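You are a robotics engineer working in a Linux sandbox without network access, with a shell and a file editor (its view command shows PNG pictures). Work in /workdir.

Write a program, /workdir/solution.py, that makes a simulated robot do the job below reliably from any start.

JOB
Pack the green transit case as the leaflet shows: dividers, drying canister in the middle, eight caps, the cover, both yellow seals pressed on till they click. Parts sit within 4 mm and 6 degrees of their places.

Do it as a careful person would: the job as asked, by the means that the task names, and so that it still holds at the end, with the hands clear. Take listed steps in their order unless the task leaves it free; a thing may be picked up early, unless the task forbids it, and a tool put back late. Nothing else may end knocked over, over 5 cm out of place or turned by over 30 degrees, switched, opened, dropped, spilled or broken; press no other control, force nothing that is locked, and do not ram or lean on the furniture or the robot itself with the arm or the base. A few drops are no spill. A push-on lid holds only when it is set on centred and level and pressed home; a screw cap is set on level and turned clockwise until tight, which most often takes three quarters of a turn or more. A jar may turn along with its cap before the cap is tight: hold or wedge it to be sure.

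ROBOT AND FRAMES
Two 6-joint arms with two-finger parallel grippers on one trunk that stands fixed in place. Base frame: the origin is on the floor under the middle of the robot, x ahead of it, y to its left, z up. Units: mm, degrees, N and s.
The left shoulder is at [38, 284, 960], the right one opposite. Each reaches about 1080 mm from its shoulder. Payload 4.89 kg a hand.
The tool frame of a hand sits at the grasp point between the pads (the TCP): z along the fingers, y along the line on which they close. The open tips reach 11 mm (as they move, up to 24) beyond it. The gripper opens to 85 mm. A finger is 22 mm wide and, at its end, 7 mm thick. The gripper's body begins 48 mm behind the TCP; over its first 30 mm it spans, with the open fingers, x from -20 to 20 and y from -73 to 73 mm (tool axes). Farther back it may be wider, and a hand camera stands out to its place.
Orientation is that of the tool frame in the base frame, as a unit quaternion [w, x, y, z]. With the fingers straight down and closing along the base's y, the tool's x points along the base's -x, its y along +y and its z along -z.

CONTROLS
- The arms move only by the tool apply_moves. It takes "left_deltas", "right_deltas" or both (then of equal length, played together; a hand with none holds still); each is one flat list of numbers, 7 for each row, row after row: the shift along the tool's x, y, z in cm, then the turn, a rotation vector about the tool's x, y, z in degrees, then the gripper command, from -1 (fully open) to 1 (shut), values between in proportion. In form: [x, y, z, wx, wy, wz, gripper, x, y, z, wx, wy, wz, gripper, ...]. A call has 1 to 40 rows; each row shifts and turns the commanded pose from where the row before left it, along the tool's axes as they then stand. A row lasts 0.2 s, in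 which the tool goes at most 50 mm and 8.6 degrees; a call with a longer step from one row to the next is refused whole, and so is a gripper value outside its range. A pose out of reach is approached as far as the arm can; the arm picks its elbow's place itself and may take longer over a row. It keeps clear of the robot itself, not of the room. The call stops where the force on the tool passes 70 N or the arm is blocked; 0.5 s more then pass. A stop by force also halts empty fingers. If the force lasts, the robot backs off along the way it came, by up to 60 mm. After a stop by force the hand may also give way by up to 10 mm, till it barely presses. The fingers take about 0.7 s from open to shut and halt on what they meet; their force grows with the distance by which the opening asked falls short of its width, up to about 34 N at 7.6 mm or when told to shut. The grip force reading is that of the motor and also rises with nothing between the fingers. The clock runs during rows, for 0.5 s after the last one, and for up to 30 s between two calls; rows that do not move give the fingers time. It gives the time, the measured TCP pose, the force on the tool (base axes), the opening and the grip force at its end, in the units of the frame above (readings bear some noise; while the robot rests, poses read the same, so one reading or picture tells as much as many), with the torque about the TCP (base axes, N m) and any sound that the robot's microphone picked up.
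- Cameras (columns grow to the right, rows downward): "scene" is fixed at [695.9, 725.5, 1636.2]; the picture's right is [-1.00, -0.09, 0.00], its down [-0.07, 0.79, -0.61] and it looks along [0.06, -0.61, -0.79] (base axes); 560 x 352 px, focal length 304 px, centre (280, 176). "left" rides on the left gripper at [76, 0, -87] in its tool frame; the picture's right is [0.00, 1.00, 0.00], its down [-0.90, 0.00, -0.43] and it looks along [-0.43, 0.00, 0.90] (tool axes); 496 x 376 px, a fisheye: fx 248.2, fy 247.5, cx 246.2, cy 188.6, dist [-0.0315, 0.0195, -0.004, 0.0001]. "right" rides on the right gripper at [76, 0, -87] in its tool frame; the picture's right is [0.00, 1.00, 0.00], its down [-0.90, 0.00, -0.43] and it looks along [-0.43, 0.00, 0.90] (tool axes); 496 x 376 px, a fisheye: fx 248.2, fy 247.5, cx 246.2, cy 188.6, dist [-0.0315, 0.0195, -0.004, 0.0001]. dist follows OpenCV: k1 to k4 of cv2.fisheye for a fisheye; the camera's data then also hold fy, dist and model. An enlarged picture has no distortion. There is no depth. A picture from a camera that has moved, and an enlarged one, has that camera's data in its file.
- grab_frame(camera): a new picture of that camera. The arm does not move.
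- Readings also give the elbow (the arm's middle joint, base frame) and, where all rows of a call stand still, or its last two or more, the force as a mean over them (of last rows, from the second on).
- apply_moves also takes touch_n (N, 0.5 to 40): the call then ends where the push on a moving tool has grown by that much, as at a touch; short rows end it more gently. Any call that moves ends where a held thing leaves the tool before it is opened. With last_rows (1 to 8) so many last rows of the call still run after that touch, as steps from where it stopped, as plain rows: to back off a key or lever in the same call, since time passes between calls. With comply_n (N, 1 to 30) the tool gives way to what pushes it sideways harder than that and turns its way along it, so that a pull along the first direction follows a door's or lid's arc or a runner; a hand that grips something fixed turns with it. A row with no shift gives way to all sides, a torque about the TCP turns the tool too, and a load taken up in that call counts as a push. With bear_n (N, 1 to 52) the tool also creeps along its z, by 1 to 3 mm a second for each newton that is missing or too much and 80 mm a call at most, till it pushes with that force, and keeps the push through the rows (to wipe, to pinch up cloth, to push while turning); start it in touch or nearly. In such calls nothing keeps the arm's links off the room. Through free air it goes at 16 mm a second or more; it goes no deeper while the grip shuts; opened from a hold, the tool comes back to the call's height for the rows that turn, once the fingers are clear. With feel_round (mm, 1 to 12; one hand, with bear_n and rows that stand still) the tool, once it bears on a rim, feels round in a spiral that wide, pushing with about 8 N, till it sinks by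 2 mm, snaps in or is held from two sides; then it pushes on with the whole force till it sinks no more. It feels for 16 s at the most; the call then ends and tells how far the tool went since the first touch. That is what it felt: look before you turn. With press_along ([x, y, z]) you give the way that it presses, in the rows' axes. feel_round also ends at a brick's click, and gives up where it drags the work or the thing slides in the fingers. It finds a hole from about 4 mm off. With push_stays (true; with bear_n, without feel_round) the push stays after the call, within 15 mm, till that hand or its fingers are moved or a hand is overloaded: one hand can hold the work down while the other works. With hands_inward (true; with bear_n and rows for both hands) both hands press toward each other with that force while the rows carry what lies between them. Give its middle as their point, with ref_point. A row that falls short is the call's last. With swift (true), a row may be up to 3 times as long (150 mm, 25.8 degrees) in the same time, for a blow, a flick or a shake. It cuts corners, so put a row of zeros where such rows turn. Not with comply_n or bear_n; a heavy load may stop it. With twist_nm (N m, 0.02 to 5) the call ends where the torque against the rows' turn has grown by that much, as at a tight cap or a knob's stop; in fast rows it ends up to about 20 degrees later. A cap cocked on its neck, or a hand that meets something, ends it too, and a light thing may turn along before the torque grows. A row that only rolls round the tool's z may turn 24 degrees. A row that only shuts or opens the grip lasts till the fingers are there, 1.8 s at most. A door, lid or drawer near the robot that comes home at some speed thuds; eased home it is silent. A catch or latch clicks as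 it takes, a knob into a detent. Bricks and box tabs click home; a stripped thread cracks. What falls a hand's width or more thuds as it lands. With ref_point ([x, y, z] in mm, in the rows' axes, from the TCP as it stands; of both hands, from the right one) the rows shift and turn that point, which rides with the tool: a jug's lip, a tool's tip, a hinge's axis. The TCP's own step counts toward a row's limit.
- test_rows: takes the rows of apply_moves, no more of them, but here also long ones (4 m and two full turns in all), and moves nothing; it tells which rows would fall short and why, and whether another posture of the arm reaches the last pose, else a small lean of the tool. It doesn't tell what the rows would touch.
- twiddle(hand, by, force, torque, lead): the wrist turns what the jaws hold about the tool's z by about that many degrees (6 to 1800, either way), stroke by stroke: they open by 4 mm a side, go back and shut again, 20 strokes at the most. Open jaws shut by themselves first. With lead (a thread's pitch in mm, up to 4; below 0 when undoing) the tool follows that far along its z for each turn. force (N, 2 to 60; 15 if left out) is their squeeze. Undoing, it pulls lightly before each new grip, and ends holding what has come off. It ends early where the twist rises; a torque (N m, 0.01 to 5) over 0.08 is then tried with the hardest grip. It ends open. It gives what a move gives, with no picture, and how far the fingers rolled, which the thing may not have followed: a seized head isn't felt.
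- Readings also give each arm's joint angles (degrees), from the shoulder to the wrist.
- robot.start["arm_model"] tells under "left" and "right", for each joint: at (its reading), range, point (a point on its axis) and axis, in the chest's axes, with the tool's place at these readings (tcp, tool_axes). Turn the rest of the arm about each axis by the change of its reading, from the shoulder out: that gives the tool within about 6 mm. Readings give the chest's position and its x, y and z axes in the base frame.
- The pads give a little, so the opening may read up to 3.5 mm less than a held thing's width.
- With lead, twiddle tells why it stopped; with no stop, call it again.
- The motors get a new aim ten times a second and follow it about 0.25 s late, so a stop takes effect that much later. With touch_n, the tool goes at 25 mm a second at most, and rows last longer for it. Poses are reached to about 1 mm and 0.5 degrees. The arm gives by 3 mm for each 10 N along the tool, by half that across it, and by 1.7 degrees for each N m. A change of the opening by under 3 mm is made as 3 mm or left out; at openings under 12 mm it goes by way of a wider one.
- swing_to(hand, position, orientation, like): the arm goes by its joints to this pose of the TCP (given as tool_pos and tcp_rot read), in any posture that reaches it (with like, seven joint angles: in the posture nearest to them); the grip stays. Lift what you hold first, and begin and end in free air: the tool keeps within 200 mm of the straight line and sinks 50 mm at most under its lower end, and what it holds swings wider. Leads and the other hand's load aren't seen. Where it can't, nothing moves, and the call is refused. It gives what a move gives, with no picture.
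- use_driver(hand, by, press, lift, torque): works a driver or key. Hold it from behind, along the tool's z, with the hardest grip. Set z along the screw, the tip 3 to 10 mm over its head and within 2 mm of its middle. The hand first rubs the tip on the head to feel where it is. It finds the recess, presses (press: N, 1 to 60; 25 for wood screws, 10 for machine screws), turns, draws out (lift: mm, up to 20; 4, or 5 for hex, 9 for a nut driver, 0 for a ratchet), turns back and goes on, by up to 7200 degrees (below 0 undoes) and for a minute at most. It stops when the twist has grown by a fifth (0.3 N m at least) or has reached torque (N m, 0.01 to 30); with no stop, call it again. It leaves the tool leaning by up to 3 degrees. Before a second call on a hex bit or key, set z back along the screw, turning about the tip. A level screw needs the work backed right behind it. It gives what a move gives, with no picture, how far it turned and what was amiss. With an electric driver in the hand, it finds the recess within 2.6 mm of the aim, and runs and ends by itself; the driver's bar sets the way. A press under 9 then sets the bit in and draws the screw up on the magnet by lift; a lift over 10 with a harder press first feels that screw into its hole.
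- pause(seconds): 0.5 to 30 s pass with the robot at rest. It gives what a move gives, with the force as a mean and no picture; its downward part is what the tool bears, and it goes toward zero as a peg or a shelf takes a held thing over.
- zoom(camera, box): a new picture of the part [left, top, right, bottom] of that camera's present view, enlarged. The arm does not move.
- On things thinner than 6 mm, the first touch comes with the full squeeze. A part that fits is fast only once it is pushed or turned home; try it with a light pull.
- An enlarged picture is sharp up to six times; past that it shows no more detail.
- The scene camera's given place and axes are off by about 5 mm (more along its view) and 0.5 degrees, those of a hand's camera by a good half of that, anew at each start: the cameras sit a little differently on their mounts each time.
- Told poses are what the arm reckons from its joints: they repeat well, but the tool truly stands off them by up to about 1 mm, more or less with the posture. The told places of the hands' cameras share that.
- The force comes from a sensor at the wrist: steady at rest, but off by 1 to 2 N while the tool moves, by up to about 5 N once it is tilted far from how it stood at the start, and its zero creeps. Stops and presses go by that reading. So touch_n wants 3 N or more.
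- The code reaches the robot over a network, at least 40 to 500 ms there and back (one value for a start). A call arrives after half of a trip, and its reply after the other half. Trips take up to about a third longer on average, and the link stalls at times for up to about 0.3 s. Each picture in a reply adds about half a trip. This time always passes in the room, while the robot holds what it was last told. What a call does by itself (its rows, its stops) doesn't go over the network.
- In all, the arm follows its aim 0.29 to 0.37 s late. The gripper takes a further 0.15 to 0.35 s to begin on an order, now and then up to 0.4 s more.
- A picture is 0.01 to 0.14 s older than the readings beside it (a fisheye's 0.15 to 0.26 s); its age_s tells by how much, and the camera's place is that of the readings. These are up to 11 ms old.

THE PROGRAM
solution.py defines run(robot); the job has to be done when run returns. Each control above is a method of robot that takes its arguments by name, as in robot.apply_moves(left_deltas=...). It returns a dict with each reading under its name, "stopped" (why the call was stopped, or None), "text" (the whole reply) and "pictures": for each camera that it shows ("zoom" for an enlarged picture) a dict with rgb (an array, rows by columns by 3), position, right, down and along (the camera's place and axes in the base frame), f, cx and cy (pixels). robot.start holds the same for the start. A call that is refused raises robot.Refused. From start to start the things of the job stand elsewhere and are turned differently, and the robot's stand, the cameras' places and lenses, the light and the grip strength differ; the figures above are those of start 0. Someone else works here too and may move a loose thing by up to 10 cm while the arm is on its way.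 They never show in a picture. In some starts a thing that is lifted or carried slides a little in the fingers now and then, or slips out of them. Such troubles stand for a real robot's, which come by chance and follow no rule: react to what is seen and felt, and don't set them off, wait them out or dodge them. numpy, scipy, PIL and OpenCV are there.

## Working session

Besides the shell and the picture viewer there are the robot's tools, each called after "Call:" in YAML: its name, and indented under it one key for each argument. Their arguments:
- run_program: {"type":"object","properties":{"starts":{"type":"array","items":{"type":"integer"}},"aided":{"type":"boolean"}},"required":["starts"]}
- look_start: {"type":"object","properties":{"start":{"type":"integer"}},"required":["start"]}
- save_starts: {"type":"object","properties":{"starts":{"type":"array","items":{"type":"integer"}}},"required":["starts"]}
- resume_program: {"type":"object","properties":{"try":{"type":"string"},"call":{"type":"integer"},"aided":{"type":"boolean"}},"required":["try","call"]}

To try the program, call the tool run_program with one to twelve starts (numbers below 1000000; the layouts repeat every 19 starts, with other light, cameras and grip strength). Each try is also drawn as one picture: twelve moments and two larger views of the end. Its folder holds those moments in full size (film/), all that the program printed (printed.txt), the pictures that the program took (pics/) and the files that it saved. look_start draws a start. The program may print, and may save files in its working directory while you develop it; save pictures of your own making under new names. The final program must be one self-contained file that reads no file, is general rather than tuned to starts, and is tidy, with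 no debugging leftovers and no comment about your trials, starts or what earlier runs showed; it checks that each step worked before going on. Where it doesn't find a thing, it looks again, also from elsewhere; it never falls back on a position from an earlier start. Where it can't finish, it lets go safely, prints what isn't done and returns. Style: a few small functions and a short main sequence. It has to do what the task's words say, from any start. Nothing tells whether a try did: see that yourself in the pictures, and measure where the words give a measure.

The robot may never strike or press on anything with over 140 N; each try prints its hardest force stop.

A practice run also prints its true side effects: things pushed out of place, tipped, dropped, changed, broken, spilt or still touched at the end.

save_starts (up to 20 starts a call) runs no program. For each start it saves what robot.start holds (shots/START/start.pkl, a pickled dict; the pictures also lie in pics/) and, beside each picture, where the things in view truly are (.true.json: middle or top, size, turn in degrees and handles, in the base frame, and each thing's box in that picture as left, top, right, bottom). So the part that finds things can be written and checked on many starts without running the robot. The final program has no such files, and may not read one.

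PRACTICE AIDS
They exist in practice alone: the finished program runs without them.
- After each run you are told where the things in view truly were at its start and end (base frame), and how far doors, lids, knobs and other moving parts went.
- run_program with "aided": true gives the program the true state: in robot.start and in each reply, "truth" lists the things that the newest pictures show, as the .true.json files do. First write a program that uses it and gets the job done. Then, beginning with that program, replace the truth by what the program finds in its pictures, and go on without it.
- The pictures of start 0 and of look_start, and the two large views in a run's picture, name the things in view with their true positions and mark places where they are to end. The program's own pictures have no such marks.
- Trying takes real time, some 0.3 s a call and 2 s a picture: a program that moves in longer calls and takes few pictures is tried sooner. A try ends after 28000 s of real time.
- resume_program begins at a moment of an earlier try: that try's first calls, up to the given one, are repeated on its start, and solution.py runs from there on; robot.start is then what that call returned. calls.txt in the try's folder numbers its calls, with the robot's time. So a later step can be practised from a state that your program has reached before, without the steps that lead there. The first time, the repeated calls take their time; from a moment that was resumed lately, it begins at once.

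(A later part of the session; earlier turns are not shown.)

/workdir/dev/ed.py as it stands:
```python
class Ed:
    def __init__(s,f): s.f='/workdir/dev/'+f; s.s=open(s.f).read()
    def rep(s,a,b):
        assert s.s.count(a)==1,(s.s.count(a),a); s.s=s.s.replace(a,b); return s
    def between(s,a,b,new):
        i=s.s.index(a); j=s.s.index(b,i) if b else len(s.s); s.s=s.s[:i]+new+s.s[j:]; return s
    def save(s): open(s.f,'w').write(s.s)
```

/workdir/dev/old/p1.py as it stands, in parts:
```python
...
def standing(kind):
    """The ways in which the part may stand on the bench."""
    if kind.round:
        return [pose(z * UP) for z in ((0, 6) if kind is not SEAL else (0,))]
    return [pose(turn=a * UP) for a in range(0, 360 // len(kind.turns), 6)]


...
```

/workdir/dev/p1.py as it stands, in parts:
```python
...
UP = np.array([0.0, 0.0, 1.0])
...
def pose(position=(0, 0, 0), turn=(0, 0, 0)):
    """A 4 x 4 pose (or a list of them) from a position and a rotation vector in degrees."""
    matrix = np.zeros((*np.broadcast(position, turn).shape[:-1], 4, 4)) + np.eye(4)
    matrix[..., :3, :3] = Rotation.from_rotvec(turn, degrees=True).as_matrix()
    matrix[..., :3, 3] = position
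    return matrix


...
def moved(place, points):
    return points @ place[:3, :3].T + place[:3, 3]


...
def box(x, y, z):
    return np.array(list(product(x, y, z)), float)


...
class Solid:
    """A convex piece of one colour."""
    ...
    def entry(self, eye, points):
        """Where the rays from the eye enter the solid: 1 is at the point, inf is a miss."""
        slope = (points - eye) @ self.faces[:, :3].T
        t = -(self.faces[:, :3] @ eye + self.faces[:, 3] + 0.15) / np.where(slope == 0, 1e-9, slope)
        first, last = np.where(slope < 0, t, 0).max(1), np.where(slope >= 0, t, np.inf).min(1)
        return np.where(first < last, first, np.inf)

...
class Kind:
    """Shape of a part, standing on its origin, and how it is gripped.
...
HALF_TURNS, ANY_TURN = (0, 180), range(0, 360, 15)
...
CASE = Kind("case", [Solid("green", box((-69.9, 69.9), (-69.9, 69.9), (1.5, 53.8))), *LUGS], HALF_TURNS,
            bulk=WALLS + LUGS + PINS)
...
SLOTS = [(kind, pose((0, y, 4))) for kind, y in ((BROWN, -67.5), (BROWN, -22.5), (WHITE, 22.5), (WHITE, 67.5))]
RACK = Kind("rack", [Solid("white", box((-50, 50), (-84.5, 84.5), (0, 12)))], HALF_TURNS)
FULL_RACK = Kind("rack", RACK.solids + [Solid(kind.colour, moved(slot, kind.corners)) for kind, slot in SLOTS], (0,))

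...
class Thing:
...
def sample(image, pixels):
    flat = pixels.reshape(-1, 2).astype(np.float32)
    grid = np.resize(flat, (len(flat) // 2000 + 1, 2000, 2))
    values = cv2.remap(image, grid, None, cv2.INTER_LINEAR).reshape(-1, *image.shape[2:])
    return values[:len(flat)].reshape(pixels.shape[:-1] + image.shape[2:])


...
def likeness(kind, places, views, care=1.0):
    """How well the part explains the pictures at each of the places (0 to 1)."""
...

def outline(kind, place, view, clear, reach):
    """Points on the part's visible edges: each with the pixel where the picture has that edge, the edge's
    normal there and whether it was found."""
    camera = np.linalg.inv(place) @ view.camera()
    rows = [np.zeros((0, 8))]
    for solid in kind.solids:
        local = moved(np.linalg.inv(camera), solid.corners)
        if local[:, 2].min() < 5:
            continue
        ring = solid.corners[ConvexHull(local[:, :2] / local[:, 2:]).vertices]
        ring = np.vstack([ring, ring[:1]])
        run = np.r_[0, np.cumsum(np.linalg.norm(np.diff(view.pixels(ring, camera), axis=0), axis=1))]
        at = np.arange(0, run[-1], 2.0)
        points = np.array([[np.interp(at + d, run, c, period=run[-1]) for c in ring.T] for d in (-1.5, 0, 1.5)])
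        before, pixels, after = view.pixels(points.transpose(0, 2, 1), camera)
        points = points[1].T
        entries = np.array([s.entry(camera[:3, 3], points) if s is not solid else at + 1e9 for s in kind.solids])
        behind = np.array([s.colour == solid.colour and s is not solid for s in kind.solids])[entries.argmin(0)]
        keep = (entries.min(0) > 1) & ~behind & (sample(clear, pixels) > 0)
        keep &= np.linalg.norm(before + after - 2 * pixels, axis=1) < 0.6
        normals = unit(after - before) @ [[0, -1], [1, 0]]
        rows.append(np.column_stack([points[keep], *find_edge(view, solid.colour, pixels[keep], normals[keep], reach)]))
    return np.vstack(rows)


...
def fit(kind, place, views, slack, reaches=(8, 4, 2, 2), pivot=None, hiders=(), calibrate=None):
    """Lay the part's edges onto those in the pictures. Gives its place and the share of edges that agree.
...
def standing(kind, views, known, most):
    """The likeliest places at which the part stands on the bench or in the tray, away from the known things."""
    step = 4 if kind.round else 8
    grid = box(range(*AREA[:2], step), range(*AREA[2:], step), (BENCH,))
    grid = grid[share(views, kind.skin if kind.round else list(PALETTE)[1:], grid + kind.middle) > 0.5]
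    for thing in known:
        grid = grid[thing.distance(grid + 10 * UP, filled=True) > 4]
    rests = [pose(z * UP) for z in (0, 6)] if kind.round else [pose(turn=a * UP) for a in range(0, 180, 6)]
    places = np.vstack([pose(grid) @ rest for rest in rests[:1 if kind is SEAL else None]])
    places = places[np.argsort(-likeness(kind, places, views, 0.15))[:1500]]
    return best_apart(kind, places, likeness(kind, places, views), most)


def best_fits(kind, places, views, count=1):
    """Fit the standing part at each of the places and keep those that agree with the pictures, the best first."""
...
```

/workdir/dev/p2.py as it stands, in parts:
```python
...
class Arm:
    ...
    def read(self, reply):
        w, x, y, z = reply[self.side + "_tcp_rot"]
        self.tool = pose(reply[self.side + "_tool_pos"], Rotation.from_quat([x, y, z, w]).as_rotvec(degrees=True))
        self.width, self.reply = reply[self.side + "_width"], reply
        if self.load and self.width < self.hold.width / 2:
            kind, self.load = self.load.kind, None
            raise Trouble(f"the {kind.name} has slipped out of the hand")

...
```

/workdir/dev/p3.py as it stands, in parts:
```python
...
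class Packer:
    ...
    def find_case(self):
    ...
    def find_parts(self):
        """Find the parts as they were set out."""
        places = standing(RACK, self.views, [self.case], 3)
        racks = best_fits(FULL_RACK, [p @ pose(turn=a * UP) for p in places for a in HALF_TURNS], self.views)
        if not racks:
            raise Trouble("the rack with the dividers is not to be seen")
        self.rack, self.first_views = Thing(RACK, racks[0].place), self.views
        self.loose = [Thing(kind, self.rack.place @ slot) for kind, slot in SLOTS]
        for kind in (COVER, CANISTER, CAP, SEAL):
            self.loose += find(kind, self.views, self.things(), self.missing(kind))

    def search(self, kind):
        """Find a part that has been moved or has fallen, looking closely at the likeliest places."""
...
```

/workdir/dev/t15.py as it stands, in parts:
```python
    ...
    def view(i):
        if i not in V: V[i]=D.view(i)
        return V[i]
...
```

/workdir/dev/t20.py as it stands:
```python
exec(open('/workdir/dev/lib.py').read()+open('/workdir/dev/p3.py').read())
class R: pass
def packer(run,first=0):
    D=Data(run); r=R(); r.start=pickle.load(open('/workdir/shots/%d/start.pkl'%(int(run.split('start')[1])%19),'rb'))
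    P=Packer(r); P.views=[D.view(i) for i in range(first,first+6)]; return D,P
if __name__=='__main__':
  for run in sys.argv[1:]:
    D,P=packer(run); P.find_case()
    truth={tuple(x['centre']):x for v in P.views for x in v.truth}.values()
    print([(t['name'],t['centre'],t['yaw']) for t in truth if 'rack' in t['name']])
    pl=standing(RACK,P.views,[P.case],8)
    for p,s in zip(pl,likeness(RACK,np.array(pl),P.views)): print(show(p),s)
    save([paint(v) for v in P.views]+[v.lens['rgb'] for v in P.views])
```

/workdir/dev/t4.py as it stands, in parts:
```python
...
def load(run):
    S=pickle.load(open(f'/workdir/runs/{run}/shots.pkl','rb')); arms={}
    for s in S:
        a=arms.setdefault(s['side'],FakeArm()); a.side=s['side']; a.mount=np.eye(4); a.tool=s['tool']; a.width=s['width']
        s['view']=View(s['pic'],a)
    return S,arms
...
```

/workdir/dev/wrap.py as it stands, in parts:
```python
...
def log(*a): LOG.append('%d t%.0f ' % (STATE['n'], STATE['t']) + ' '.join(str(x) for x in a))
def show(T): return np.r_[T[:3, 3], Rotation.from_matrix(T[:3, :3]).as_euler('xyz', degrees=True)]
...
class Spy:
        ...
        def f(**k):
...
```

View /workdir/dev/a.png

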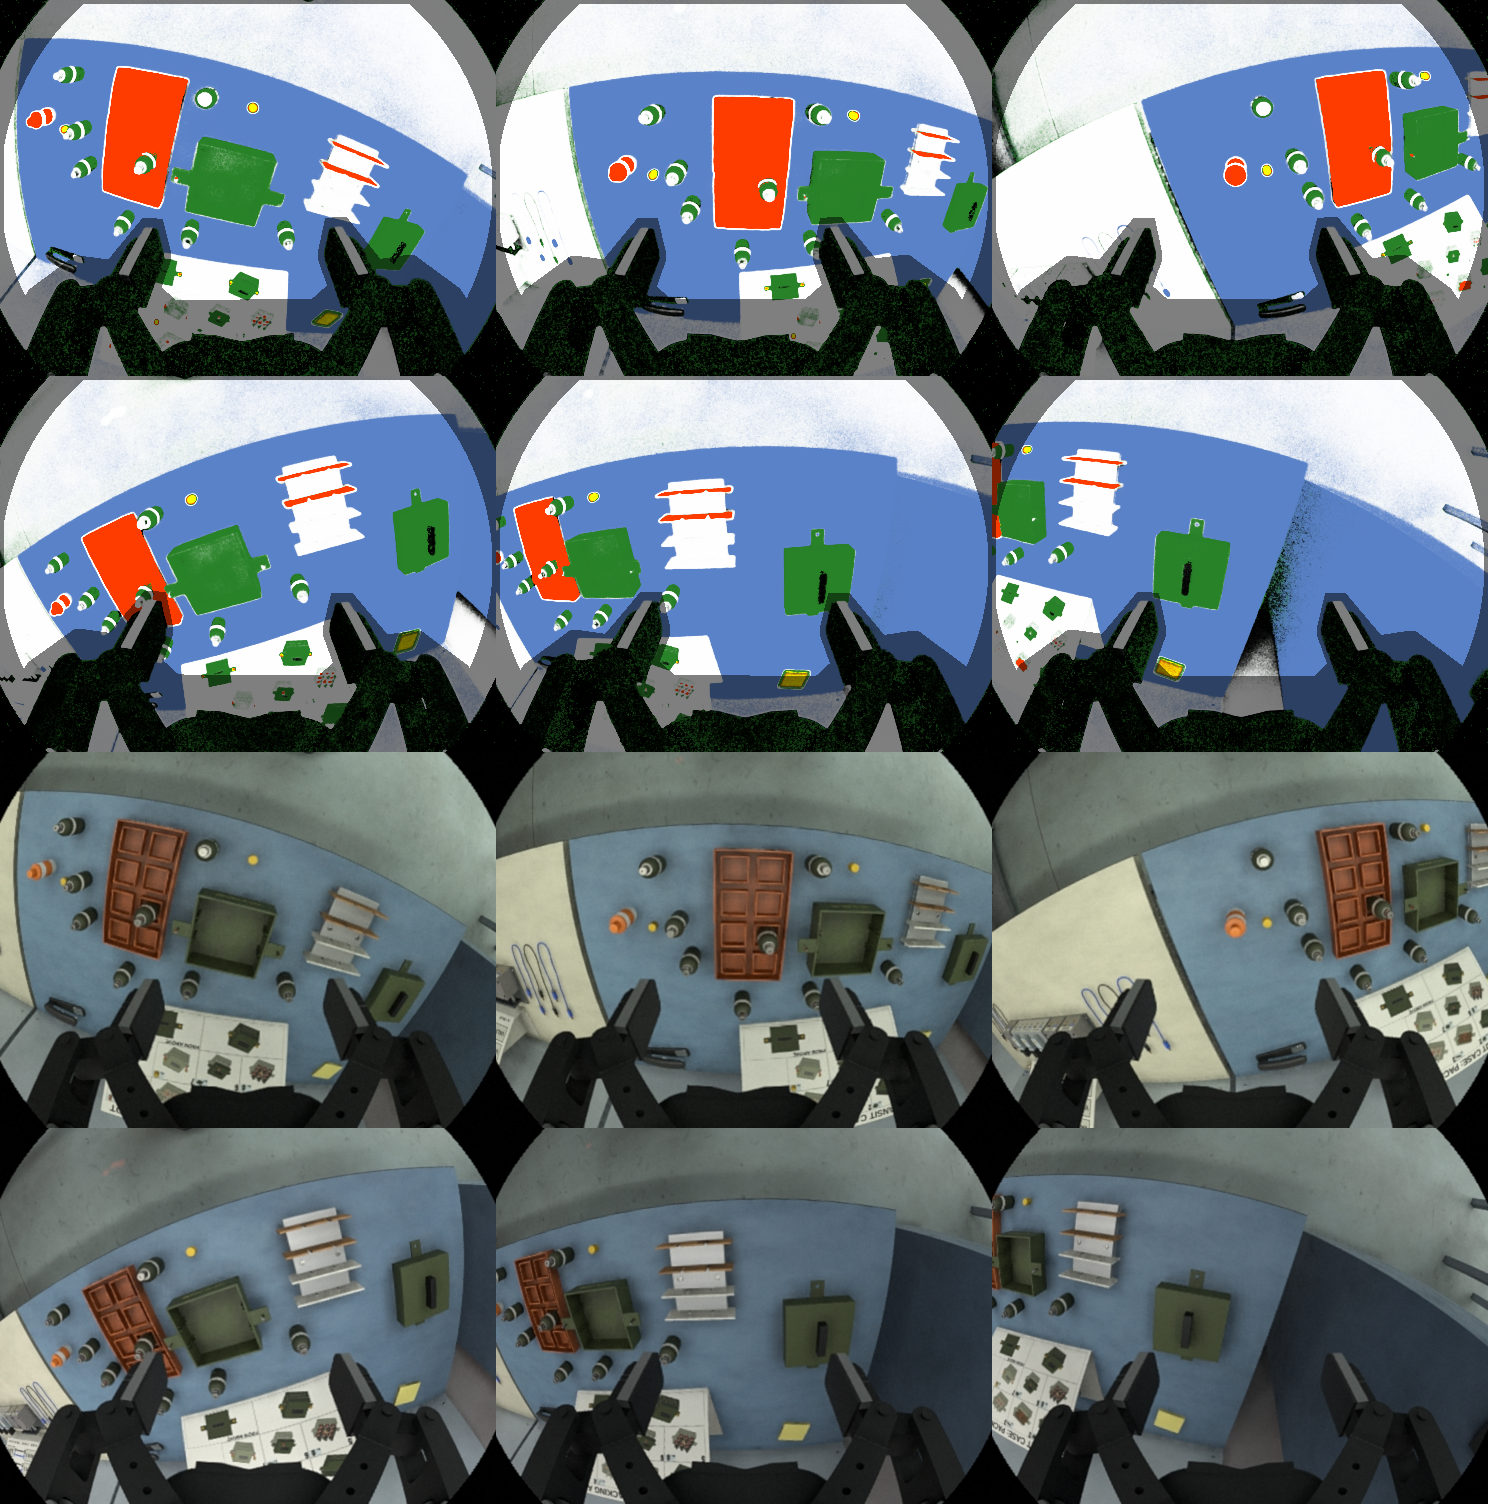

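```bash
cd /workdir/dev; python3 - <<'E'
from ed import Ed
Ed('p1.py').rep("""[pose(turn=a * UP) for a in range(0, 180, 6)]""","""[pose(turn=a * UP) for a in range(0, 360 // len(kind.turns), 6)]""").save()
E
cat > t21.py <<'E'
exec(open('/workdir/dev/t20.py').read().split("if __name__")[0])
for run in sys.argv[1:]:
    D,P=packer(run); P.find_case(); t=time.time()
    pl=standing(FULL_RACK,P.views,[P.case],4); t=time.time()-t
    sc=likeness(FULL_RACK,np.array(pl),P.views)
    fits=[fit(FULL_RACK,p,P.views,[5,5,0,0,0,4],(8,5,3,2)) for p in pl]
    print(run,round(t),sc,np.array([f[1] for f in fits]),show(pl[0])[[0,1,5]],show(fits[0][0])[[0,1,5]],flush=True)
E
(python3 t21.py $(cd ../runs; ls -d 008*) > o1.txt &  python3 t21.py $(cd ../runs; ls -d 011* 010*29) > o2.txt; wait); cat o1.txt o2.txt
```

```text
008_start0 13 [0.6  0.56 0.56 0.55] [0.66 0.05 0.05 0.11] [728. 176. -90.] [726.02 174.7  -89.9 ]
008_start10 17 [0.65 0.62 0.6  0.59] [0.03 0.05 0.06 0.19] [ 592. -256.   60.] [ 590.46 -253.91   56.81]
008_start11 15 [0.62 0.59 0.59 0.54] [0.63 0.04 0.04 0.18] [728.  72. -90.] [726.09  74.14 -90.08]
008_start12 12 [0.57 0.56 0.56 0.55] [0.05 0.04 0.07 0.04] [ 632. -224.   54.] [ 627.5  -226.24   60.72]
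008_start13 12 [0.63 0.62 0.61 0.6 ] [0.03 0.06 0.05 0.04] [ 592. -216.   54.] [ 591.64 -214.1    50.69]
008_start14 16 [0.65 0.63 0.62 0.6 ] [0.04 0.06 0.04 0.07] [ 648. -280.   66.] [ 647.11 -277.7    65.55]
008_start2 16 [0.69 0.64 0.63 0.62] [0.72 0.05 0.04 0.71] [776. 128. -90.] [775.27 125.4  -89.84]
008_start3 14 [0.6  0.58 0.57 0.56] [0.05 0.07 0.05 0.04] [ 592. -304.   48.] [ 593.92 -304.16   43.93]
008_start5 15 [0.64 0.64 0.61 0.6 ] [0.04 0.04 0.05 0.03] [ 648. -272.   72.] [ 645.11 -272.08   68.14]
008_start6 15 [0.62 0.62 0.61 0.6 ] [0.14 0.04 0.06 0.04] [ 608. -248.   72.] [ 612.83 -244.89   90.73]
008_start8 13 [0.58 0.57 0.57 0.56] [0.22 0.68 0.19 0.05] [ 568. -248.   90.] [ 570.58 -241.42   90.27]
008_start9 12 [0.59 0.57 0.54 0.54] [0.06 0.06 0.05 0.08] [ 800. -304. -168.] [ 792.33 -303.51 -167.73]
010_start29 13 [0.65 0.63 0.61 0.61] [0.05 0.03 0.67 0.06] [ 592. -232.   60.] [ 589.14 -231.98   66.28]
011_start15 15 [0.65 0.64 0.63 0.63] [0.06 0.05 0.69 0.03] [ 632. -224.   60.] [ 632.31 -225.57   66.34]
011_start16 14 [0.67 0.66 0.66 0.66] [0.15 0.73 0.08 0.03] [ 632. -240.   78.] [ 639.87 -243.58   91.05]
011_start17 10 [0.64 0.62 0.61 0.59] [0.04 0.17 0.05 0.18] [ 592. -296.   54.] [ 594.52 -293.09   56.52]
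011_start18 16 [0.65 0.65 0.65 0.64] [0.06 0.07 0.06 0.06] [ 632. -296.   54.] [ 628.94 -295.88   42.68]
011_start20 13 [0.58 0.57 0.57 0.56] [0.21 0.07 0.62 0.07] [ 568. -240.   96.] [ 569.27 -238.42   90.14]
011_start23 15 [0.64 0.61 0.57 0.55] [0.75 0.75 0.06 0.03] [824. 176. -90.] [826.09 174.81 -90.01]
011_start26 16 [0.58 0.58 0.56 0.56] [0.21 0.2  0.05 0.16] [ 576. -240.   96.] [ 569.01 -230.91   90.18]
011_start30 14 [0.59 0.57 0.56 0.55] [0.23 0.19 0.04 0.15] [ 576. -344.   96.] [ 569.29 -337.59   90.22]
011_start32 13 [0.63 0.63 0.62 0.62] [0.05 0.06 0.68 0.03] [ 600. -224.   54.] [ 605.32 -221.77   58.79]
011_start33 15 [0.67 0.65 0.64 0.64] [0.72 0.05 0.04 0.04] [776. 128. -90.] [774.35 125.93 -89.87]
```

```bash
cd /workdir/dev; python3 - <<'E'
from ed import Ed
Ed('p1.py').rep("""[pose(turn=a * UP) for a in range(0, 360 // len(kind.turns), 6)]""","""[pose(turn=a * UP) for a in range(0, 180, 6)]""").save()
E
cat > t21.py <<'E'
exec(open('/workdir/dev/t20.py').read().split("if __name__")[0])
HULL=Kind("rack",[Solid("white",box((-56,56),(-80,80),(0,36)))],HALF_TURNS)
for run in sys.argv[1:]:
    D,P=packer(run); P.case=Thing(CASE,[f for f in D.fits if f['kind']=='CASE' and len(f['views'])==7][-1]['end']); t=time.time()
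    pl=standing(HULL,P.views,[P.case],4); t=time.time()-t
    sc=likeness(HULL,np.array(pl),P.views)
    fits=[max((fit(FULL_RACK,p@pose(turn=a*UP),P.views,[5,5,0,0,0,4],(8,5,3,2)) for a in (0,180)),key=lambda f:f[1]) for p in pl]
    print(run,round(t),sc,np.array([f[1] for f in fits]),show(pl[0])[[0,1,5]],show(fits[0][0])[[0,1,5]],flush=True)
E
export OMP_NUM_THREADS=1; (python3 t21.py $(cd ../runs; ls -d 008*) > o1.txt &  python3 t21.py $(cd ../runs; ls -d 011* 010*29) > o2.txt; wait); cat o1.txt o2.txt
```

```text
008_start0 7 [0.82 0.77 0.76 0.76] [0.33 0.1  0.1  0.1 ] [736. 176.  66.] [728.55 177.8  -93.84]
008_start10 6 [0.81 0.79 0.75 0.74] [0.63 0.09 0.09 0.23] [736. 176.  72.] [724.5  174.88 -90.03]
008_start11 6 [0.81 0.78 0.77 0.77] [0.51 0.12 0.09 0.09] [736.  72.  66.] [727.14  75.9  -91.73]
008_start12 7 [0.81 0.77 0.76 0.74] [0.57 0.09 0.27 0.04] [776. 176.  96.] [775.67 174.12 -89.94]
008_start13 7 [0.81 0.78 0.76 0.75] [0.59 0.09 0.09 0.11] [736. 176.  72.] [725.25 175.29 -90.11]
008_start14 7 [0.81 0.78 0.77 0.73] [0.62 0.15 0.09 0.05] [776. 120.  96.] [775.02 124.47 -89.88]
008_start2 6 [0.82 0.77 0.75 0.73] [0.72 0.22 0.09 0.14] [776. 128.  96.] [775.27 125.39 -89.83]
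008_start3 5 [0.83 0.8  0.78 0.76] [0.13 0.48 0.11 0.07] [736. 120.  66.] [730.51 123.48 -99.85]
008_start5 7 [0.81 0.78 0.77 0.73] [0.62 0.15 0.09 0.05] [776. 120.  96.] [775.42 123.93 -89.82]
008_start6 6 [0.81 0.78 0.76 0.76] [0.24 0.09 0.1  0.1 ] [736. 176.  66.] [729.52 177.85 -95.13]
008_start8 6 [0.81 0.78 0.76 0.76] [0.67 0.09 0.12 0.07] [736. 176.  72.] [725.25 174.43 -89.92]
008_start9 6 [0.82 0.78 0.77 0.76] [0.2  0.07 0.1  0.09] [736. 128.  66.] [730.15 129.28 -95.8 ]
010_start29 6 [0.81 0.77 0.76 0.75] [0.41 0.2  0.11 0.18] [736. 176.  66.] [727.21 177.03 -92.43]
011_start15 7 [0.82 0.77 0.76 0.73] [0.7  0.1  0.2  0.08] [776. 176.  96.] [775.47 174.67 -90.02]
011_start16 6 [0.81 0.8  0.77 0.76] [0.73 0.1  0.31 0.14] [768. 184.  90.] [774.15 175.08 -90.  ]
011_start17 5 [0.83 0.78 0.77 0.76] [0.31 0.1  0.1  0.1 ] [736. 128.  66.] [728.15 127.91 -93.95]
011_start18 8 [0.81 0.76 0.76 0.73] [0.7  0.1  0.34 0.08] [776. 176.  96.] [775.16 174.14 -90.11]
011_start20 7 [0.81 0.78 0.75 0.75] [0.36 0.23 0.12 0.07] [736. 176.  66.] [728.03 178.21 -93.32]
011_start23 9 [0.83 0.82 0.78 0.75] [0.75 0.19 0.75 0.17] [824. 184.  90.] [826.09 174.83 -90.01]
011_start26 7 [0.81 0.79 0.75 0.75] [0.68 0.1  0.11 0.14] [736. 176.  72.] [724.66 175.21 -90.  ]
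011_start30 7 [0.82 0.79 0.78 0.77] [0.42 0.09 0.11 0.1 ] [736.  72.  66.] [726.46  76.16 -92.4 ]
011_start32 6 [0.81 0.77 0.76 0.75] [0.5  0.09 0.12 0.1 ] [736. 176.  66.] [726.48 176.67 -92.04]
011_start33 7 [0.81 0.77 0.77 0.75] [0.41 0.11 0.19 0.1 ] [784. 128.  66.] [775.42 130.3  -93.34]
```

```bash
cd /workdir/dev; python3 - <<'E'
from ed import Ed
Ed('p1.py').rep("""RACK = Kind("rack", [Solid("white", box((-50, 50), (-84.5, 84.5), (0, 12)))], HALF_TURNS)
FULL_RACK = Kind("rack", RACK.solids + [""","""RACK = Kind("rack", [Solid("white", box((-56, 56), (-80, 80), (0, 36)))], HALF_TURNS,
            bulk=[Solid("white", box((-50, 50), (-84.5, 84.5), (0, 12)))])
FULL_RACK = Kind("rack", RACK.bulk + [""").save()
Ed('p3.py').rep("""        places = standing(RACK, self.views, [self.case], 3)
        racks = best_fits(FULL_RACK, [p @ pose(turn=a * UP) for p in places for a in HALF_TURNS], self.views)""","""        places = standing(RACK, self.views, [self.case], 2)
        racks = best_fits(FULL_RACK, [p @ pose(turn=a * UP) for p in places for a in ANY_TURN], self.views)""").save()
E
cat > t21.py <<'E'
exec(open('/workdir/dev/t20.py').read().split("if __name__")[0])
for run in sys.argv[1:]:
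    D,P=packer(run); P.case=Thing(CASE,[f for f in D.fits if f['kind']=='CASE' and len(f['views'])==7][-1]['end']); t=time.time()
    pl=standing(RACK,P.views,[P.case],2)
    fits=sorted((fit(FULL_RACK,p@pose(turn=a*UP),P.views,[5,5,0,0,0,4],(8,5,3,2)) for p in pl for a in ANY_TURN),key=lambda f:-f[1]); t=time.time()-t
    print(run,round(t),np.array([f[1] for f in fits[:5]]),show(fits[0][0])[[0,1,5]],flush=True)
E
export OMP_NUM_THREADS=1; (python3 t21.py $(cd ../runs; ls -d 008*) > o1.txt &  python3 t21.py $(cd ../runs; ls -d 011* 010*29) > o2.txt; wait); cat o1.txt o2.txt
```

```text
008_start0 15 [0.66 0.66 0.66 0.65 0.65] [726.06 174.68 -89.82]
008_start10 16 [0.63 0.63 0.62 0.62 0.62] [724.5  174.88 -90.03]
008_start11 15 [0.63 0.63 0.61 0.51 0.48] [726.1   74.14 -90.09]
008_start12 15 [0.59 0.57 0.57 0.57 0.51] [775.64 174.34 -90.  ]
008_start13 15 [0.59 0.59 0.59 0.59 0.59] [725.25 175.23 -90.06]
008_start14 13 [0.62 0.62 0.62 0.49 0.49] [775.   124.46 -89.81]
008_start2 12 [0.72 0.72 0.72 0.67 0.48] [775.27 125.39 -89.83]
008_start3 13 [0.5  0.5  0.49 0.49 0.48] [725.44 123.25 -90.03]
008_start5 14 [0.62 0.61 0.61 0.48 0.48] [775.42 123.93 -89.82]
008_start6 13 [0.59 0.59 0.58 0.58 0.58] [726.24 173.62 -89.64]
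008_start8 13 [0.68 0.68 0.68 0.68 0.68] [725.3  174.24 -89.87]
008_start9 12 [0.54 0.54 0.53 0.53 0.52] [726.26 125.24 -89.95]
010_start29 14 [0.67 0.67 0.67 0.67 0.65] [725.51 174.61 -89.95]
011_start15 17 [0.71 0.7  0.69 0.69 0.68] [775.45 174.69 -89.94]
011_start16 16 [0.73 0.73 0.73 0.73 0.73] [774.15 175.08 -90.  ]
011_start17 14 [0.62 0.61 0.61 0.61 0.6 ] [725.64 124.45 -89.87]
011_start18 14 [0.7  0.7  0.7  0.69 0.65] [775.16 174.16 -90.13]
011_start20 15 [0.62 0.62 0.62 0.62 0.61] [725.69 175.45 -89.98]
011_start23 15 [0.76 0.75 0.75 0.36 0.36] [826.09 174.85 -90.  ]
011_start26 14 [0.69 0.68 0.68 0.67 0.67] [724.64 174.94 -89.82]
011_start30 13 [0.65 0.65 0.65 0.64 0.64] [724.6   74.48 -89.95]
011_start32 14 [0.69 0.69 0.68 0.68 0.68] [725.34 174.42 -90.15]
011_start33 14 [0.72 0.72 0.72 0.48 0.48] [774.36 125.93 -89.85]
```

```bash
cd /workdir/dev; cat > t22.py <<'E'
import json,glob,numpy as np,collections
R=collections.defaultdict(list)
for s in range(19):
    seen=set()
    for f in glob.glob(f'/workdir/shots/{s}/pics/*.true.json'):
        d=json.load(open(f)); L=d if isinstance(d,list) else [x for v in d.values() if isinstance(v,list) for x in v if isinstance(x,dict)]
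        for t in L:
            k=(t['name'],tuple(t['centre']))
            if k not in seen: seen.add(k); R[t['name']].append(t['centre'])
for n,v in R.items(): v=np.array(v); print(n,len(v),v.min(0),v.max(0))
E
python3 t22.py; cd ../runs; grep -n -E "SEARCH|TROUBLE" 011_start15/log.txt 011_start32/log.txt 011_start33/log.txt| cut -c1-100 | head -40; grep -A9 "SEARCH cap" 011_start15/log.txt | grep "fit#" | cut -c1-150 | head -30
```

```text
transit case 19 [ 756. -142.  775.] [894.  -5. 775.]
brown divider 38 [657.  75. 767.] [802. 175. 767.]
white divider 38 [747.  75. 767.] [892. 175. 767.]
white-banded cap 152 [ 606. -557.  779.] [1056.  100.  785.]
drying canister 19 [ 659. -562.  778.] [1017. -182.  778.]
transit case cover 19 [735. 284. 770.] [944. 427. 770.]
yellow seal 19 [ 597. -515.  749.] [922.  29. 749.]
011_start15/log.txt:178:190 t476 TROUBLE the cap has slipped out of the hand
011_start15/log.txt:179:205 t508 SEARCH cap truth [([837.0, 1.0, 785.0], 133.0, 0), ([926.0, 24.0, 7
011_start15/log.txt:184:241 t624 SEARCH failed
011_start15/log.txt:269:316 t783 TROUBLE no cap is to be seen
011_start15/log.txt:270:332 t819 SEARCH cap truth [([837.0, 1.0, 785.0], 133.0, 0), ([926.0, 24.0, 7
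011_start15/log.txt:275:368 t932 SEARCH failed
011_start15/log.txt:279:368 t932 TROUBLE no cap is to be seen
011_start15/log.txt:280:382 t958 SEARCH cap truth [([837.0, 1.0, 785.0], 133.0, 0), ([926.0, 24.0, 7
011_start15/log.txt:285:418 t1073 SEARCH failed
011_start15/log.txt:289:418 t1073 TROUBLE no cap is to be seen
011_start15/log.txt:290:432 t1099 SEARCH cap truth [([837.0, 1.0, 785.0], 133.0, 0), ([926.0, 24.0, 
011_start15/log.txt:292:441 t1141 SEARCH found [ 734.   -30.6  739.6   -0.2    0.9 -177.4]err [ 1.4 
011_start15/log.txt:341:486 t1248 TROUBLE the left arm was stopped on its way
011_start15/log.txt:360:498 t1267 TROUBLE the seal is not home
011_start15/log.txt:362:499 t1268 TROUBLE the right arm was stopped on its way
011_start15/log.txt:365:500 t1269 TROUBLE the right arm was stopped on its way
011_start15/log.txt:368:501 t1270 TROUBLE the right arm was stopped on its way
011_start15/log.txt:371:502 t1271 TROUBLE the right arm was stopped on its way
011_start15/log.txt:374:503 t1272 TROUBLE the right arm was stopped on its way
011_start15/log.txt:377:504 t1274 TROUBLE the right arm was stopped on its way
011_start32/log.txt:245:258 t592 TROUBLE the cap has slipped out of the hand
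011_start32/log.txt:246:273 t622 SEARCH cap truth [([855.0, 4.0, 785.0], 58.0, 0), ([822.0, -49.0, 7
011_start32/log.txt:249:291 t690 SEARCH found [ 833.8 -436.7  740.1   -0.3   -0.5   -7.7]err [ 0.5 -
011_start32/log.txt:280:317 t742 TROUBLE the cover has slipped out of the hand
011_start32/log.txt:281:332 t772 SEARCH cover truth [([794.0, 333.0, 770.0], 3.0, 0)]
011_start32/log.txt:283:341 t819 SEARCH found [793.9 333.1 741.3   0.   -0.    3.4]err [-0.1  0.   0
011_start33/log.txt:227:240 t621 TROUBLE the cap has slipped out of the hand
011_start33/log.txt:228:255 t654 SEARCH cap truth [([752.0, -92.0, 785.0], 86.0, 0), ([728.0, -388.0
011_start33/log.txt:233:291 t782 SEARCH failed
011_start33/log.txt:256:308 t819 TROUBLE no cap is to be seen
011_start33/log.txt:257:324 t858 SEARCH cap truth [([752.0, -92.0, 785.0], 86.0, 0), ([728.0, -388.0
011_start33/log.txt:261:351 t951 SEARCH found [ 699.4 -413.9  759.8   91.2   19.7  134.3]err [-0.7  
011_start33/log.txt:268:352 t957 TROUBLE the right arm was stopped on its way
011_start33/log.txt:269:367 t991 SEARCH cap truth [([752.0, -92.0, 785.0], 86.0, 0), ([728.0, -388.0
011_start33/log.txt:272:385 t1061 SEARCH found [ 699.4 -414.   760.1   91.9   31.5  134.8]err [-0.6 
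011_start33/log.txt:279:386 t1067 TROUBLE the right arm was stopped on its way
011_start33/log.txt:280:401 t1101 SEARCH cap truth [([752.0, -92.0, 785.0], 86.0, 0), ([728.0, -388.
011_start33/log.txt:282:410 t1146 SEARCH found [ 699.5 -414.   759.8   91.8   46.3  135.1]err [-0.5 
011_start33/log.txt:289:411 t1151 TROUBLE the right arm was stopped on its way
011_start33/log.txt:290:426 t1186 SEARCH cap truth [([752.0, -92.0, 785.0], 86.0, 0), ([728.0, -388.
214 t554   fit#146 cap [79, 80, 81, 82] q0.17 d [-5.4 -5.2  1.  -4.1 16.2  0.1] yaw179.5 err [184.5 -94.    8.2] yaw 174.0 tilt 0
223 t577   fit#147 cap [83, 84, 85, 86] q0.04 d [ 2.  -1.4  1.3  2.2  2.9  0.2] yaw-177.0 err [170.6 -75.9 -18.6] yaw 174.0 tilt 0
232 t601   fit#148 cap [87, 88, 89, 90] q0.14 d [ -1.8 -10.3  -3.8   8.4 -11.   -0.5] yaw94.0 err [161.6  82.1  16.9] yaw 174.0 tilt 0
241 t624   fit#149 cap [91, 92, 93, 94] q0.18 d [  7.7   2.2  -5.1   1.6 -12.2  -0.4] yaw6.9 err [-17.6  -2.3   9.1] yaw -59.0 tilt 0
341 t861   fit#203 cap [129, 130, 131, 132] q0.13 d [ -4.5  -9.2  -4.6   7.8 -10.8  -0.4] yaw95.5 err [166.2  65.2  16.4] yaw 174.0 tilt 0
350 t885   fit#204 cap [133, 134, 135, 136] q0.18 d [-1.1 -7.6 -4.5 -6.2 -7.2  0.4] yaw84.3 err [167.4  57.5  12.8] yaw 174.0 tilt 0
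359 t909   fit#205 cap [137, 138, 139, 140] q0.10 d [ 2.7 -3.  -2.7 -8.3 -4.3  0.7] yaw-59.9 err [144.7  44.  -15. ] yaw 174.0 tilt 0
368 t932   fit#206 cap [141, 142, 143, 144] q0.34 d [-0.8 -4.5  0.4 -4.4  1.1  4. ] yaw109.6 err [1.  0.8 0.4] yaw 38.0 tilt 0
391 t1002   fit#216 cap [151, 152, 153, 154] q0.15 d [ 5.1 -5.2 -3.7  0.6 -3.2 -0.2] yaw91.4 err [161.7  80.7  17.9] yaw 174.0 tilt 0
400 t1026   fit#217 cap [155, 156, 157, 158] q0.15 d [ 3.2 12.9 -6.8 21.2 -5.8 -2. ] yaw14.0 err [152.7  50.4   5.6] yaw 174.0 tilt 0
409 t1050   fit#218 cap [159, 160, 161, 162] q0.15 d [ 3.2 -2.8 -3.9  1.9 -6.8  0.1] yaw91.6 err [162.5  81.2  15.1] yaw 174.0 tilt 0
418 t1073   fit#219 cap [163, 164, 165, 166] q0.33 d [-1.5 -5.2  2.5 -5.1  0.3 -3.8] yaw104.9 err [1.2 0.4 0.4] yaw 38.0 tilt 0
441 t1141   fit#229 cap [173, 174, 175, 176] q0.66 d [ 1.1  0.4 -2.7  1.2 -1.8  7.6] yaw-177.4 err [ 1.4 -0.8 -0.7] yaw -59.0 tilt 0
443 t1149   fit#230 cap [177] q0.71 d [-0.2  0.2  0.  -0.  -0.  -0.1] yaw17.5 err [ 1.1 -0.6 -0.7] yaw -59.0 tilt 0
```

```bash
cd /workdir/runs; grep -H -B3 -E "slipped" 011_*/log.txt | cut -c1-230; grep -l -E "left the|slipped" */log.txt */printed.txt; grep -h -B2 -E "left the" 00[2-8]*/log.txt | cut -c1-220 | head -30
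```

```text
011_start15/log.txt-188 t472   fit#136 cap [72] q0.63 d [-0.1  0.   0.   0.   0.  -0.1] yaw14.7 err [ 0.1 -0.6 -0.2] yaw -50.0 tilt 0
011_start15/log.txt-189 t473   grip 0 w 14.8 F [0.1 0.  0.2]
011_start15/log.txt-190 t476     r {} [829.5 -40.1 953.1] F [-0.1  0.3 -0.4] M [-0.07, -0.03, -0.01] w 0.0 stopped in row 7 (right hand): the held thing left the tool; the comma ['heard: thud', 'stopped in row 7 (right hand): the 
011_start15/log.txt:190 t476 TROUBLE the cap has slipped out of the hand
--
011_start32/log.txt-256 t589   fit#180 cap [100] q0.64 d [ 0.   0.1 -0.   0.   0.   0. ] yaw-14.8 err [-0.2 -0.3 -0.3] yaw -162.0 tilt 0
011_start32/log.txt-257 t591   grip 0 w 14.7 F [ 0.1 -0.3 -1.1]
011_start32/log.txt-258 t592     r {} [ 825.4 -393.3  952.8] F [-0.1  0.  -0.3] M [0.02, -0.02, 0.0] w 0.0 stopped in row 5 (right hand): the held thing left the tool; the comma ['stopped in row 5 (right hand): the held thing left
011_start32/log.txt:258 t592 TROUBLE the cap has slipped out of the hand
--
011_start32/log.txt-315 t739   fit#205 cover [124] q0.92 d [-0.1  0.4  0.   0.   0.  -0. ] yaw2.9 err [ 0.1  0.5 -0.6] yaw 3.0 tilt 0
011_start32/log.txt-316 t741   grip 0 w 16.0 F [ 0.7 -0.1  0.8]
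011_start32/log.txt-317 t742     l {} [793.2 320.6 928.7] F [-0.2 -0.1  0.2] M [0.01, 0.02, 0.06] w 0.0 stopped in row 4 (left hand): the held thing left the tool; the comman ['stopped in row 4 (left hand): the held thing left the
011_start32/log.txt:317 t742 TROUBLE the cover has slipped out of the hand
--
011_start33/log.txt-238 t617   fit#169 cap [93] q0.64 d [-0.2 -0.1  0.   0.   0.  -0. ] yaw-15.0 err [ 0.3  0.6 -0.2] yaw -126.0 tilt 0
011_start33/log.txt-239 t619   grip 0 w 14.8 F [-0.1  0.3  0.3]
011_start33/log.txt-240 t621     r {} [ 717.8 -384.7  952.9] F [0.  0.3 0.1] M [-0.03, 0.01, 0.01] w 0.0 stopped in row 6 (right hand): the held thing left the tool; the comma ['stopped in row 6 (right hand): the held thing left t
011_start33/log.txt:240 t621 TROUBLE the cap has slipped out of the hand
007_start1/log.txt
008_start11/log.txt
008_start14/log.txt
011_start15/log.txt
011_start32/log.txt
011_start33/log.txt
007_start1/printed.txt
011_start15/printed.txt
011_start32/printed.txt
011_start33/printed.txt
222 t568     r {'touch_n': 6} [ 747.7 -488.   828.9] F [0.8 0.2 0.9] M [-0.03, 0.1, -0.01] w 36.8  
223 t570   grip 0 w 14.5 F [ 0.2 -0.1  0.7] 
224 t572     r {} [ 760.7 -405.4  954.5] F [0.7 0.5 0.9] M [-0.05, 0.08, -0.03] w 0.0 stopped in row 6 (right hand): the held thing left the tool; the comma ['heard: thud', 'stopped in row 6 (right hand): the held thing 
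224 t572 TROUBLE the right arm was stopped on its way: stopped in row 6 (right hand): the held thing left the tool; the commanded pose is now the measured one
--
  File "solution.py", line 495, in travel
    raise Trouble(f"the {self.side} arm was stopped on its way: {self.reply['stopped']}")
<run_path>.Trouble: the right arm was stopped on its way: stopped in row 6 (right hand): the held thing left the tool; the commanded pose is now the measured one
--
135 t376   fit#103 cap [56] q0.52 d [ 0. -0.  0.  0.  0.  0.] yaw-30.0 err [-0.5  0.6 -0.2] yaw -25.0 tilt 0
136 t379   grip 0 w 14.8 F [-0.3 -0.2  0.4] 
137 t381     r {} [ 676.  -179.6  952.5] F [-0.1 -0.1 -0.2] M [-0.01, -0.02, 0.01] w 0.0 stopped in row 5 (right hand): the held thing left the tool; the comma ['stopped in row 5 (right hand): the held thing left the too
137 t381 TROUBLE the right arm was stopped on its way: stopped in row 5 (right hand): the held thing left the tool; the commanded pose is now the measured one
--
  File "solution.py", line 497, in travel
    raise Trouble(f"the {self.side} arm was stopped on its way: {self.reply['stopped']}")
<run_path>.Trouble: the right arm was stopped on its way: stopped in row 5 (right hand): the held thing left the tool; the commanded pose is now the measured one
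--
287 t621   fit#191 cover [120] q0.88 d [-0.2  0.2  0.   0.   0.   0.1] yaw-17.2 err [ 0.4  0.5 -0.6] yaw 163.0 tilt 0
288 t623   grip 0 w 16.0 F [0.5 0.6 1. ] 
289 t624     l {} [797.2 277.7 930.2] F [-0.1  0.8  0.5] M [-0.09, 0.02, 0.0] w 0.0 stopped in row 5 (left hand): the held thing left the tool; the comman ['stopped in row 5 (left hand): the held thing left the tool; the
289 t624 TROUBLE the left arm was stopped on its way: stopped in row 5 (left hand): the held thing left the tool; the commanded pose is now the measured one
--
  File "solution.py", line 497, in travel
    raise Trouble(f"the {self.side} arm was stopped on its way: {self.reply['stopped']}")
<run_path>.Trouble: the left arm was stopped on its way: stopped in row 5 (left hand): the held thing left the tool; the commanded pose is now the measured one
```

```bash
cd /workdir/dev; cat > t23.py <<'E'
exec(open('/workdir/dev/lib.py').read())
import glob,re
for run in sorted(glob.glob('/workdir/runs/008*')+glob.glob('/workdir/runs/01*')):
    out=[]; n=0
    for l in open(run+'/log.txt'):
        if 'PLAN' in l and 'NOPLAN' not in l: n+=1
        if 'left the' in l: out.append('#%d OUT'%n)
        m=re.search(r'fit#\d+ (brown divider|white divider|cap|canister|cover|seal) \[\d+, \d+\] q(\S+) d \[(.*?)\]',l)
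        if m:
            d=np.array(m[3].split(),float)
            if (np.abs(d[:3]).max()>2.6 or abs(d[4])>4): out.append('#%d %s q%s %s'%(n,m[1][:5],m[2],d[[0,2,4]]))
    print(run[14:],n,' | '.join(out))
E
python3 t23.py
```

```text
008_start0 16 #8 cap q0.67 [-0.9  5.  -2.1]
008_start10 16 #4 white q0.89 [-1.  -6.3  0.1] | #9 cap q0.70 [-3.5  4.9  0.4] | #10 cap q0.70 [ 0.6 -4.  -0.3]
008_start11 6 #1 brown q0.96 [-0.4 -6.2 -0.7] | #3 white q0.93 [ 1.1 -3.8  0.3] | #6 OUT | #6 OUT | #6 OUT
008_start12 16 #3 white q0.90 [-0.5 -3.5  0. ] | #7 cap q0.66 [ 2.8 -0.1 -1.5]
008_start13 16 
008_start14 14 #2 brown q0.95 [ 0.4 -7.4 -0.2] | #8 cap q0.64 [ 3.  -1.2 -1.7] | #14 OUT | #14 OUT | #14 OUT
008_start2 17 #10 cap q0.68 [ 2.7 -1.8 -0.4] | #14 cover q0.28 [-6.   1.6  1.6] | #14 cover q0.26 [ 0.2 -3.3  3. ]
008_start3 16 
008_start5 14 #6 cap q0.66 [ 2.5 -3.  -1.2] | #10 cap q0.66 [ 3.  -0.8 -2.9]
008_start6 16 
008_start8 16 
008_start9 16 #3 white q0.94 [ 0.  -3.7  0.5] | #8 cap q0.63 [-2.1  6.9 -1.8]
010_start15 2 #2 brown q0.95 [-1.3 -5.2  0.2]
010_start29 16 #3 white q0.83 [-0.7 -5.2 -0.3]
011_start15 16 #3 white q0.70 [-0.5  4.4 -0.6] | #3 white q0.95 [ 0.1 -3.2  0.3] | #9 OUT | #16 seal q0.81 [ 1.1 -0.1  5.5]
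011_start16 16 
011_start17 16 #12 cap q0.76 [ 3.3 -5.2 -1.5]
011_start18 16 
011_start20 16 
011_start23 13 #3 white q0.82 [-1.   3.8 -0.4] | #3 white q0.95 [ 0.1 -3.4  0.5] | #4 white q0.80 [-0.7  2.7 -0.5]
011_start26 16 
011_start30 16 #3 white q0.92 [-0.5  4.1 -0.3] | #3 white q0.95 [-0.4 -3.  -0. ]
011_start32 18 #3 white q0.71 [-0.8 -4.4 -0.1] | #13 OUT | #15 OUT | #16 cover q0.84 [-0.4 -4.4 -0.3]
011_start33 18 #1 brown q0.95 [-0.2 -4.2 -0.3] | #12 OUT
```

```bash
cd /workdir/dev; cp p1.py old/p1_v11.py; cp p2.py old/p2_v11.py; cp p3.py old/p3_v11.py; python3 - <<'E'
from ed import Ed
e=Ed('p1.py')
e.rep('''def outline(kind, place, view, clear, reach):
    """Points on the part's visible edges: each with the pixel where the picture has that edge, the edge's
    normal there and whether it was found."""
    camera = np.linalg.inv(place) @ view.camera()
    rows = [np.zeros((0, 8))]
    for solid in kind.solids:
''','''def outline(kind, place, view, reach, others):
    """Points on the part's edges that are neither hidden nor seen against their own colour: each with the
    pixel where the picture has that edge, the edge's normal there and whether it was found."""
    camera = np.linalg.inv(place) @ view.camera()
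    around = [(s, np.linalg.inv(t.place) @ place) for t in others for s in t.kind.bulk]
    rows = [np.zeros((0, 8))]
    for solid in kind.solids:
''')
e.between('''        entries = np.array([s.entry(camera''','''        keep &= np.linalg.norm(before''','''        keep = (sample(view.clear, pixels) > 0) & (np.linalg.norm(before + after - 2 * pixels, axis=1) < 0.6)
        if rest := around + [(s, np.eye(4)) for s in kind.solids if s is not solid]:
            entries = np.array([s.entry(moved(frame, camera[:3, 3]), moved(frame, points)) for s, frame in rest])
            alike = np.array([s.colour == solid.colour for s, _ in rest])[entries.argmin(0)]
            keep &= entries.min(0) > np.where(alike, 1e9, 1)
''')
e.save()
E
sed -n '/^def outline/,/^def find_edge/p' p1.py; cat ed.py
```

```text
def outline(kind, place, view, reach, others):
    """Points on the part's edges that are neither hidden nor seen against their own colour: each with the
    pixel where the picture has that edge, the edge's normal there and whether it was found."""
    camera = np.linalg.inv(place) @ view.camera()
    around = [(s, np.linalg.inv(t.place) @ place) for t in others for s in t.kind.bulk]
    rows = [np.zeros((0, 8))]
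    for solid in kind.solids:
        local = moved(np.linalg.inv(camera), solid.corners)
        if local[:, 2].min() < 5:
            continue
        ring = solid.corners[ConvexHull(local[:, :2] / local[:, 2:]).vertices]
        ring = np.vstack([ring, ring[:1]])
        run = np.r_[0, np.cumsum(np.linalg.norm(np.diff(view.pixels(ring, camera), axis=0), axis=1))]
        at = np.arange(0, run[-1], 2.0)
        points = np.array([[np.interp(at + d, run, c, period=run[-1]) for c in ring.T] for d in (-1.5, 0, 1.5)])
        before, pixels, after = view.pixels(points.transpose(0, 2, 1), camera)
        points = points[1].T
        keep = (sample(view.clear, pixels) > 0) & (np.linalg.norm(before + after - 2 * pixels, axis=1) < 0.6)
        if rest := around + [(s, np.eye(4)) for s in kind.solids if s is not solid]:
            entries = np.array([s.entry(moved(frame, camera[:3, 3]), moved(frame, points)) for s, frame in rest])
            alike = np.array([s.colour == solid.colour for s, _ in rest])[entries.argmin(0)]
            keep &= entries.min(0) > np.where(alike, 1e9, 1)
        keep &= np.linalg.norm(before + after - 2 * pixels, axis=1) < 0.6
        normals = unit(after - before) @ [[0, -1], [1, 0]]
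        rows.append(np.column_stack([points[keep], *find_edge(view, solid.colour, pixels[keep], normals[keep], reach)]))
    return np.vstack(rows)


def find_edge(view, colour, pixels, normals, reach):
class Ed:
    def __init__(s,f): s.f='/workdir/dev/'+f; s.s=open(s.f).read()
    def rep(s,a,b):
        assert s.s.count(a)==1,(s.s.count(a),a); s.s=s.s.replace(a,b); return s
    def between(s,a,b,new):
        i=s.s.index(a); j=s.s.index(b,i) if b else len(s.s); s.s=s.s[:i]+new+s.s[j:]; return s
    def save(s): open(s.f,'w').write(s.s)
```

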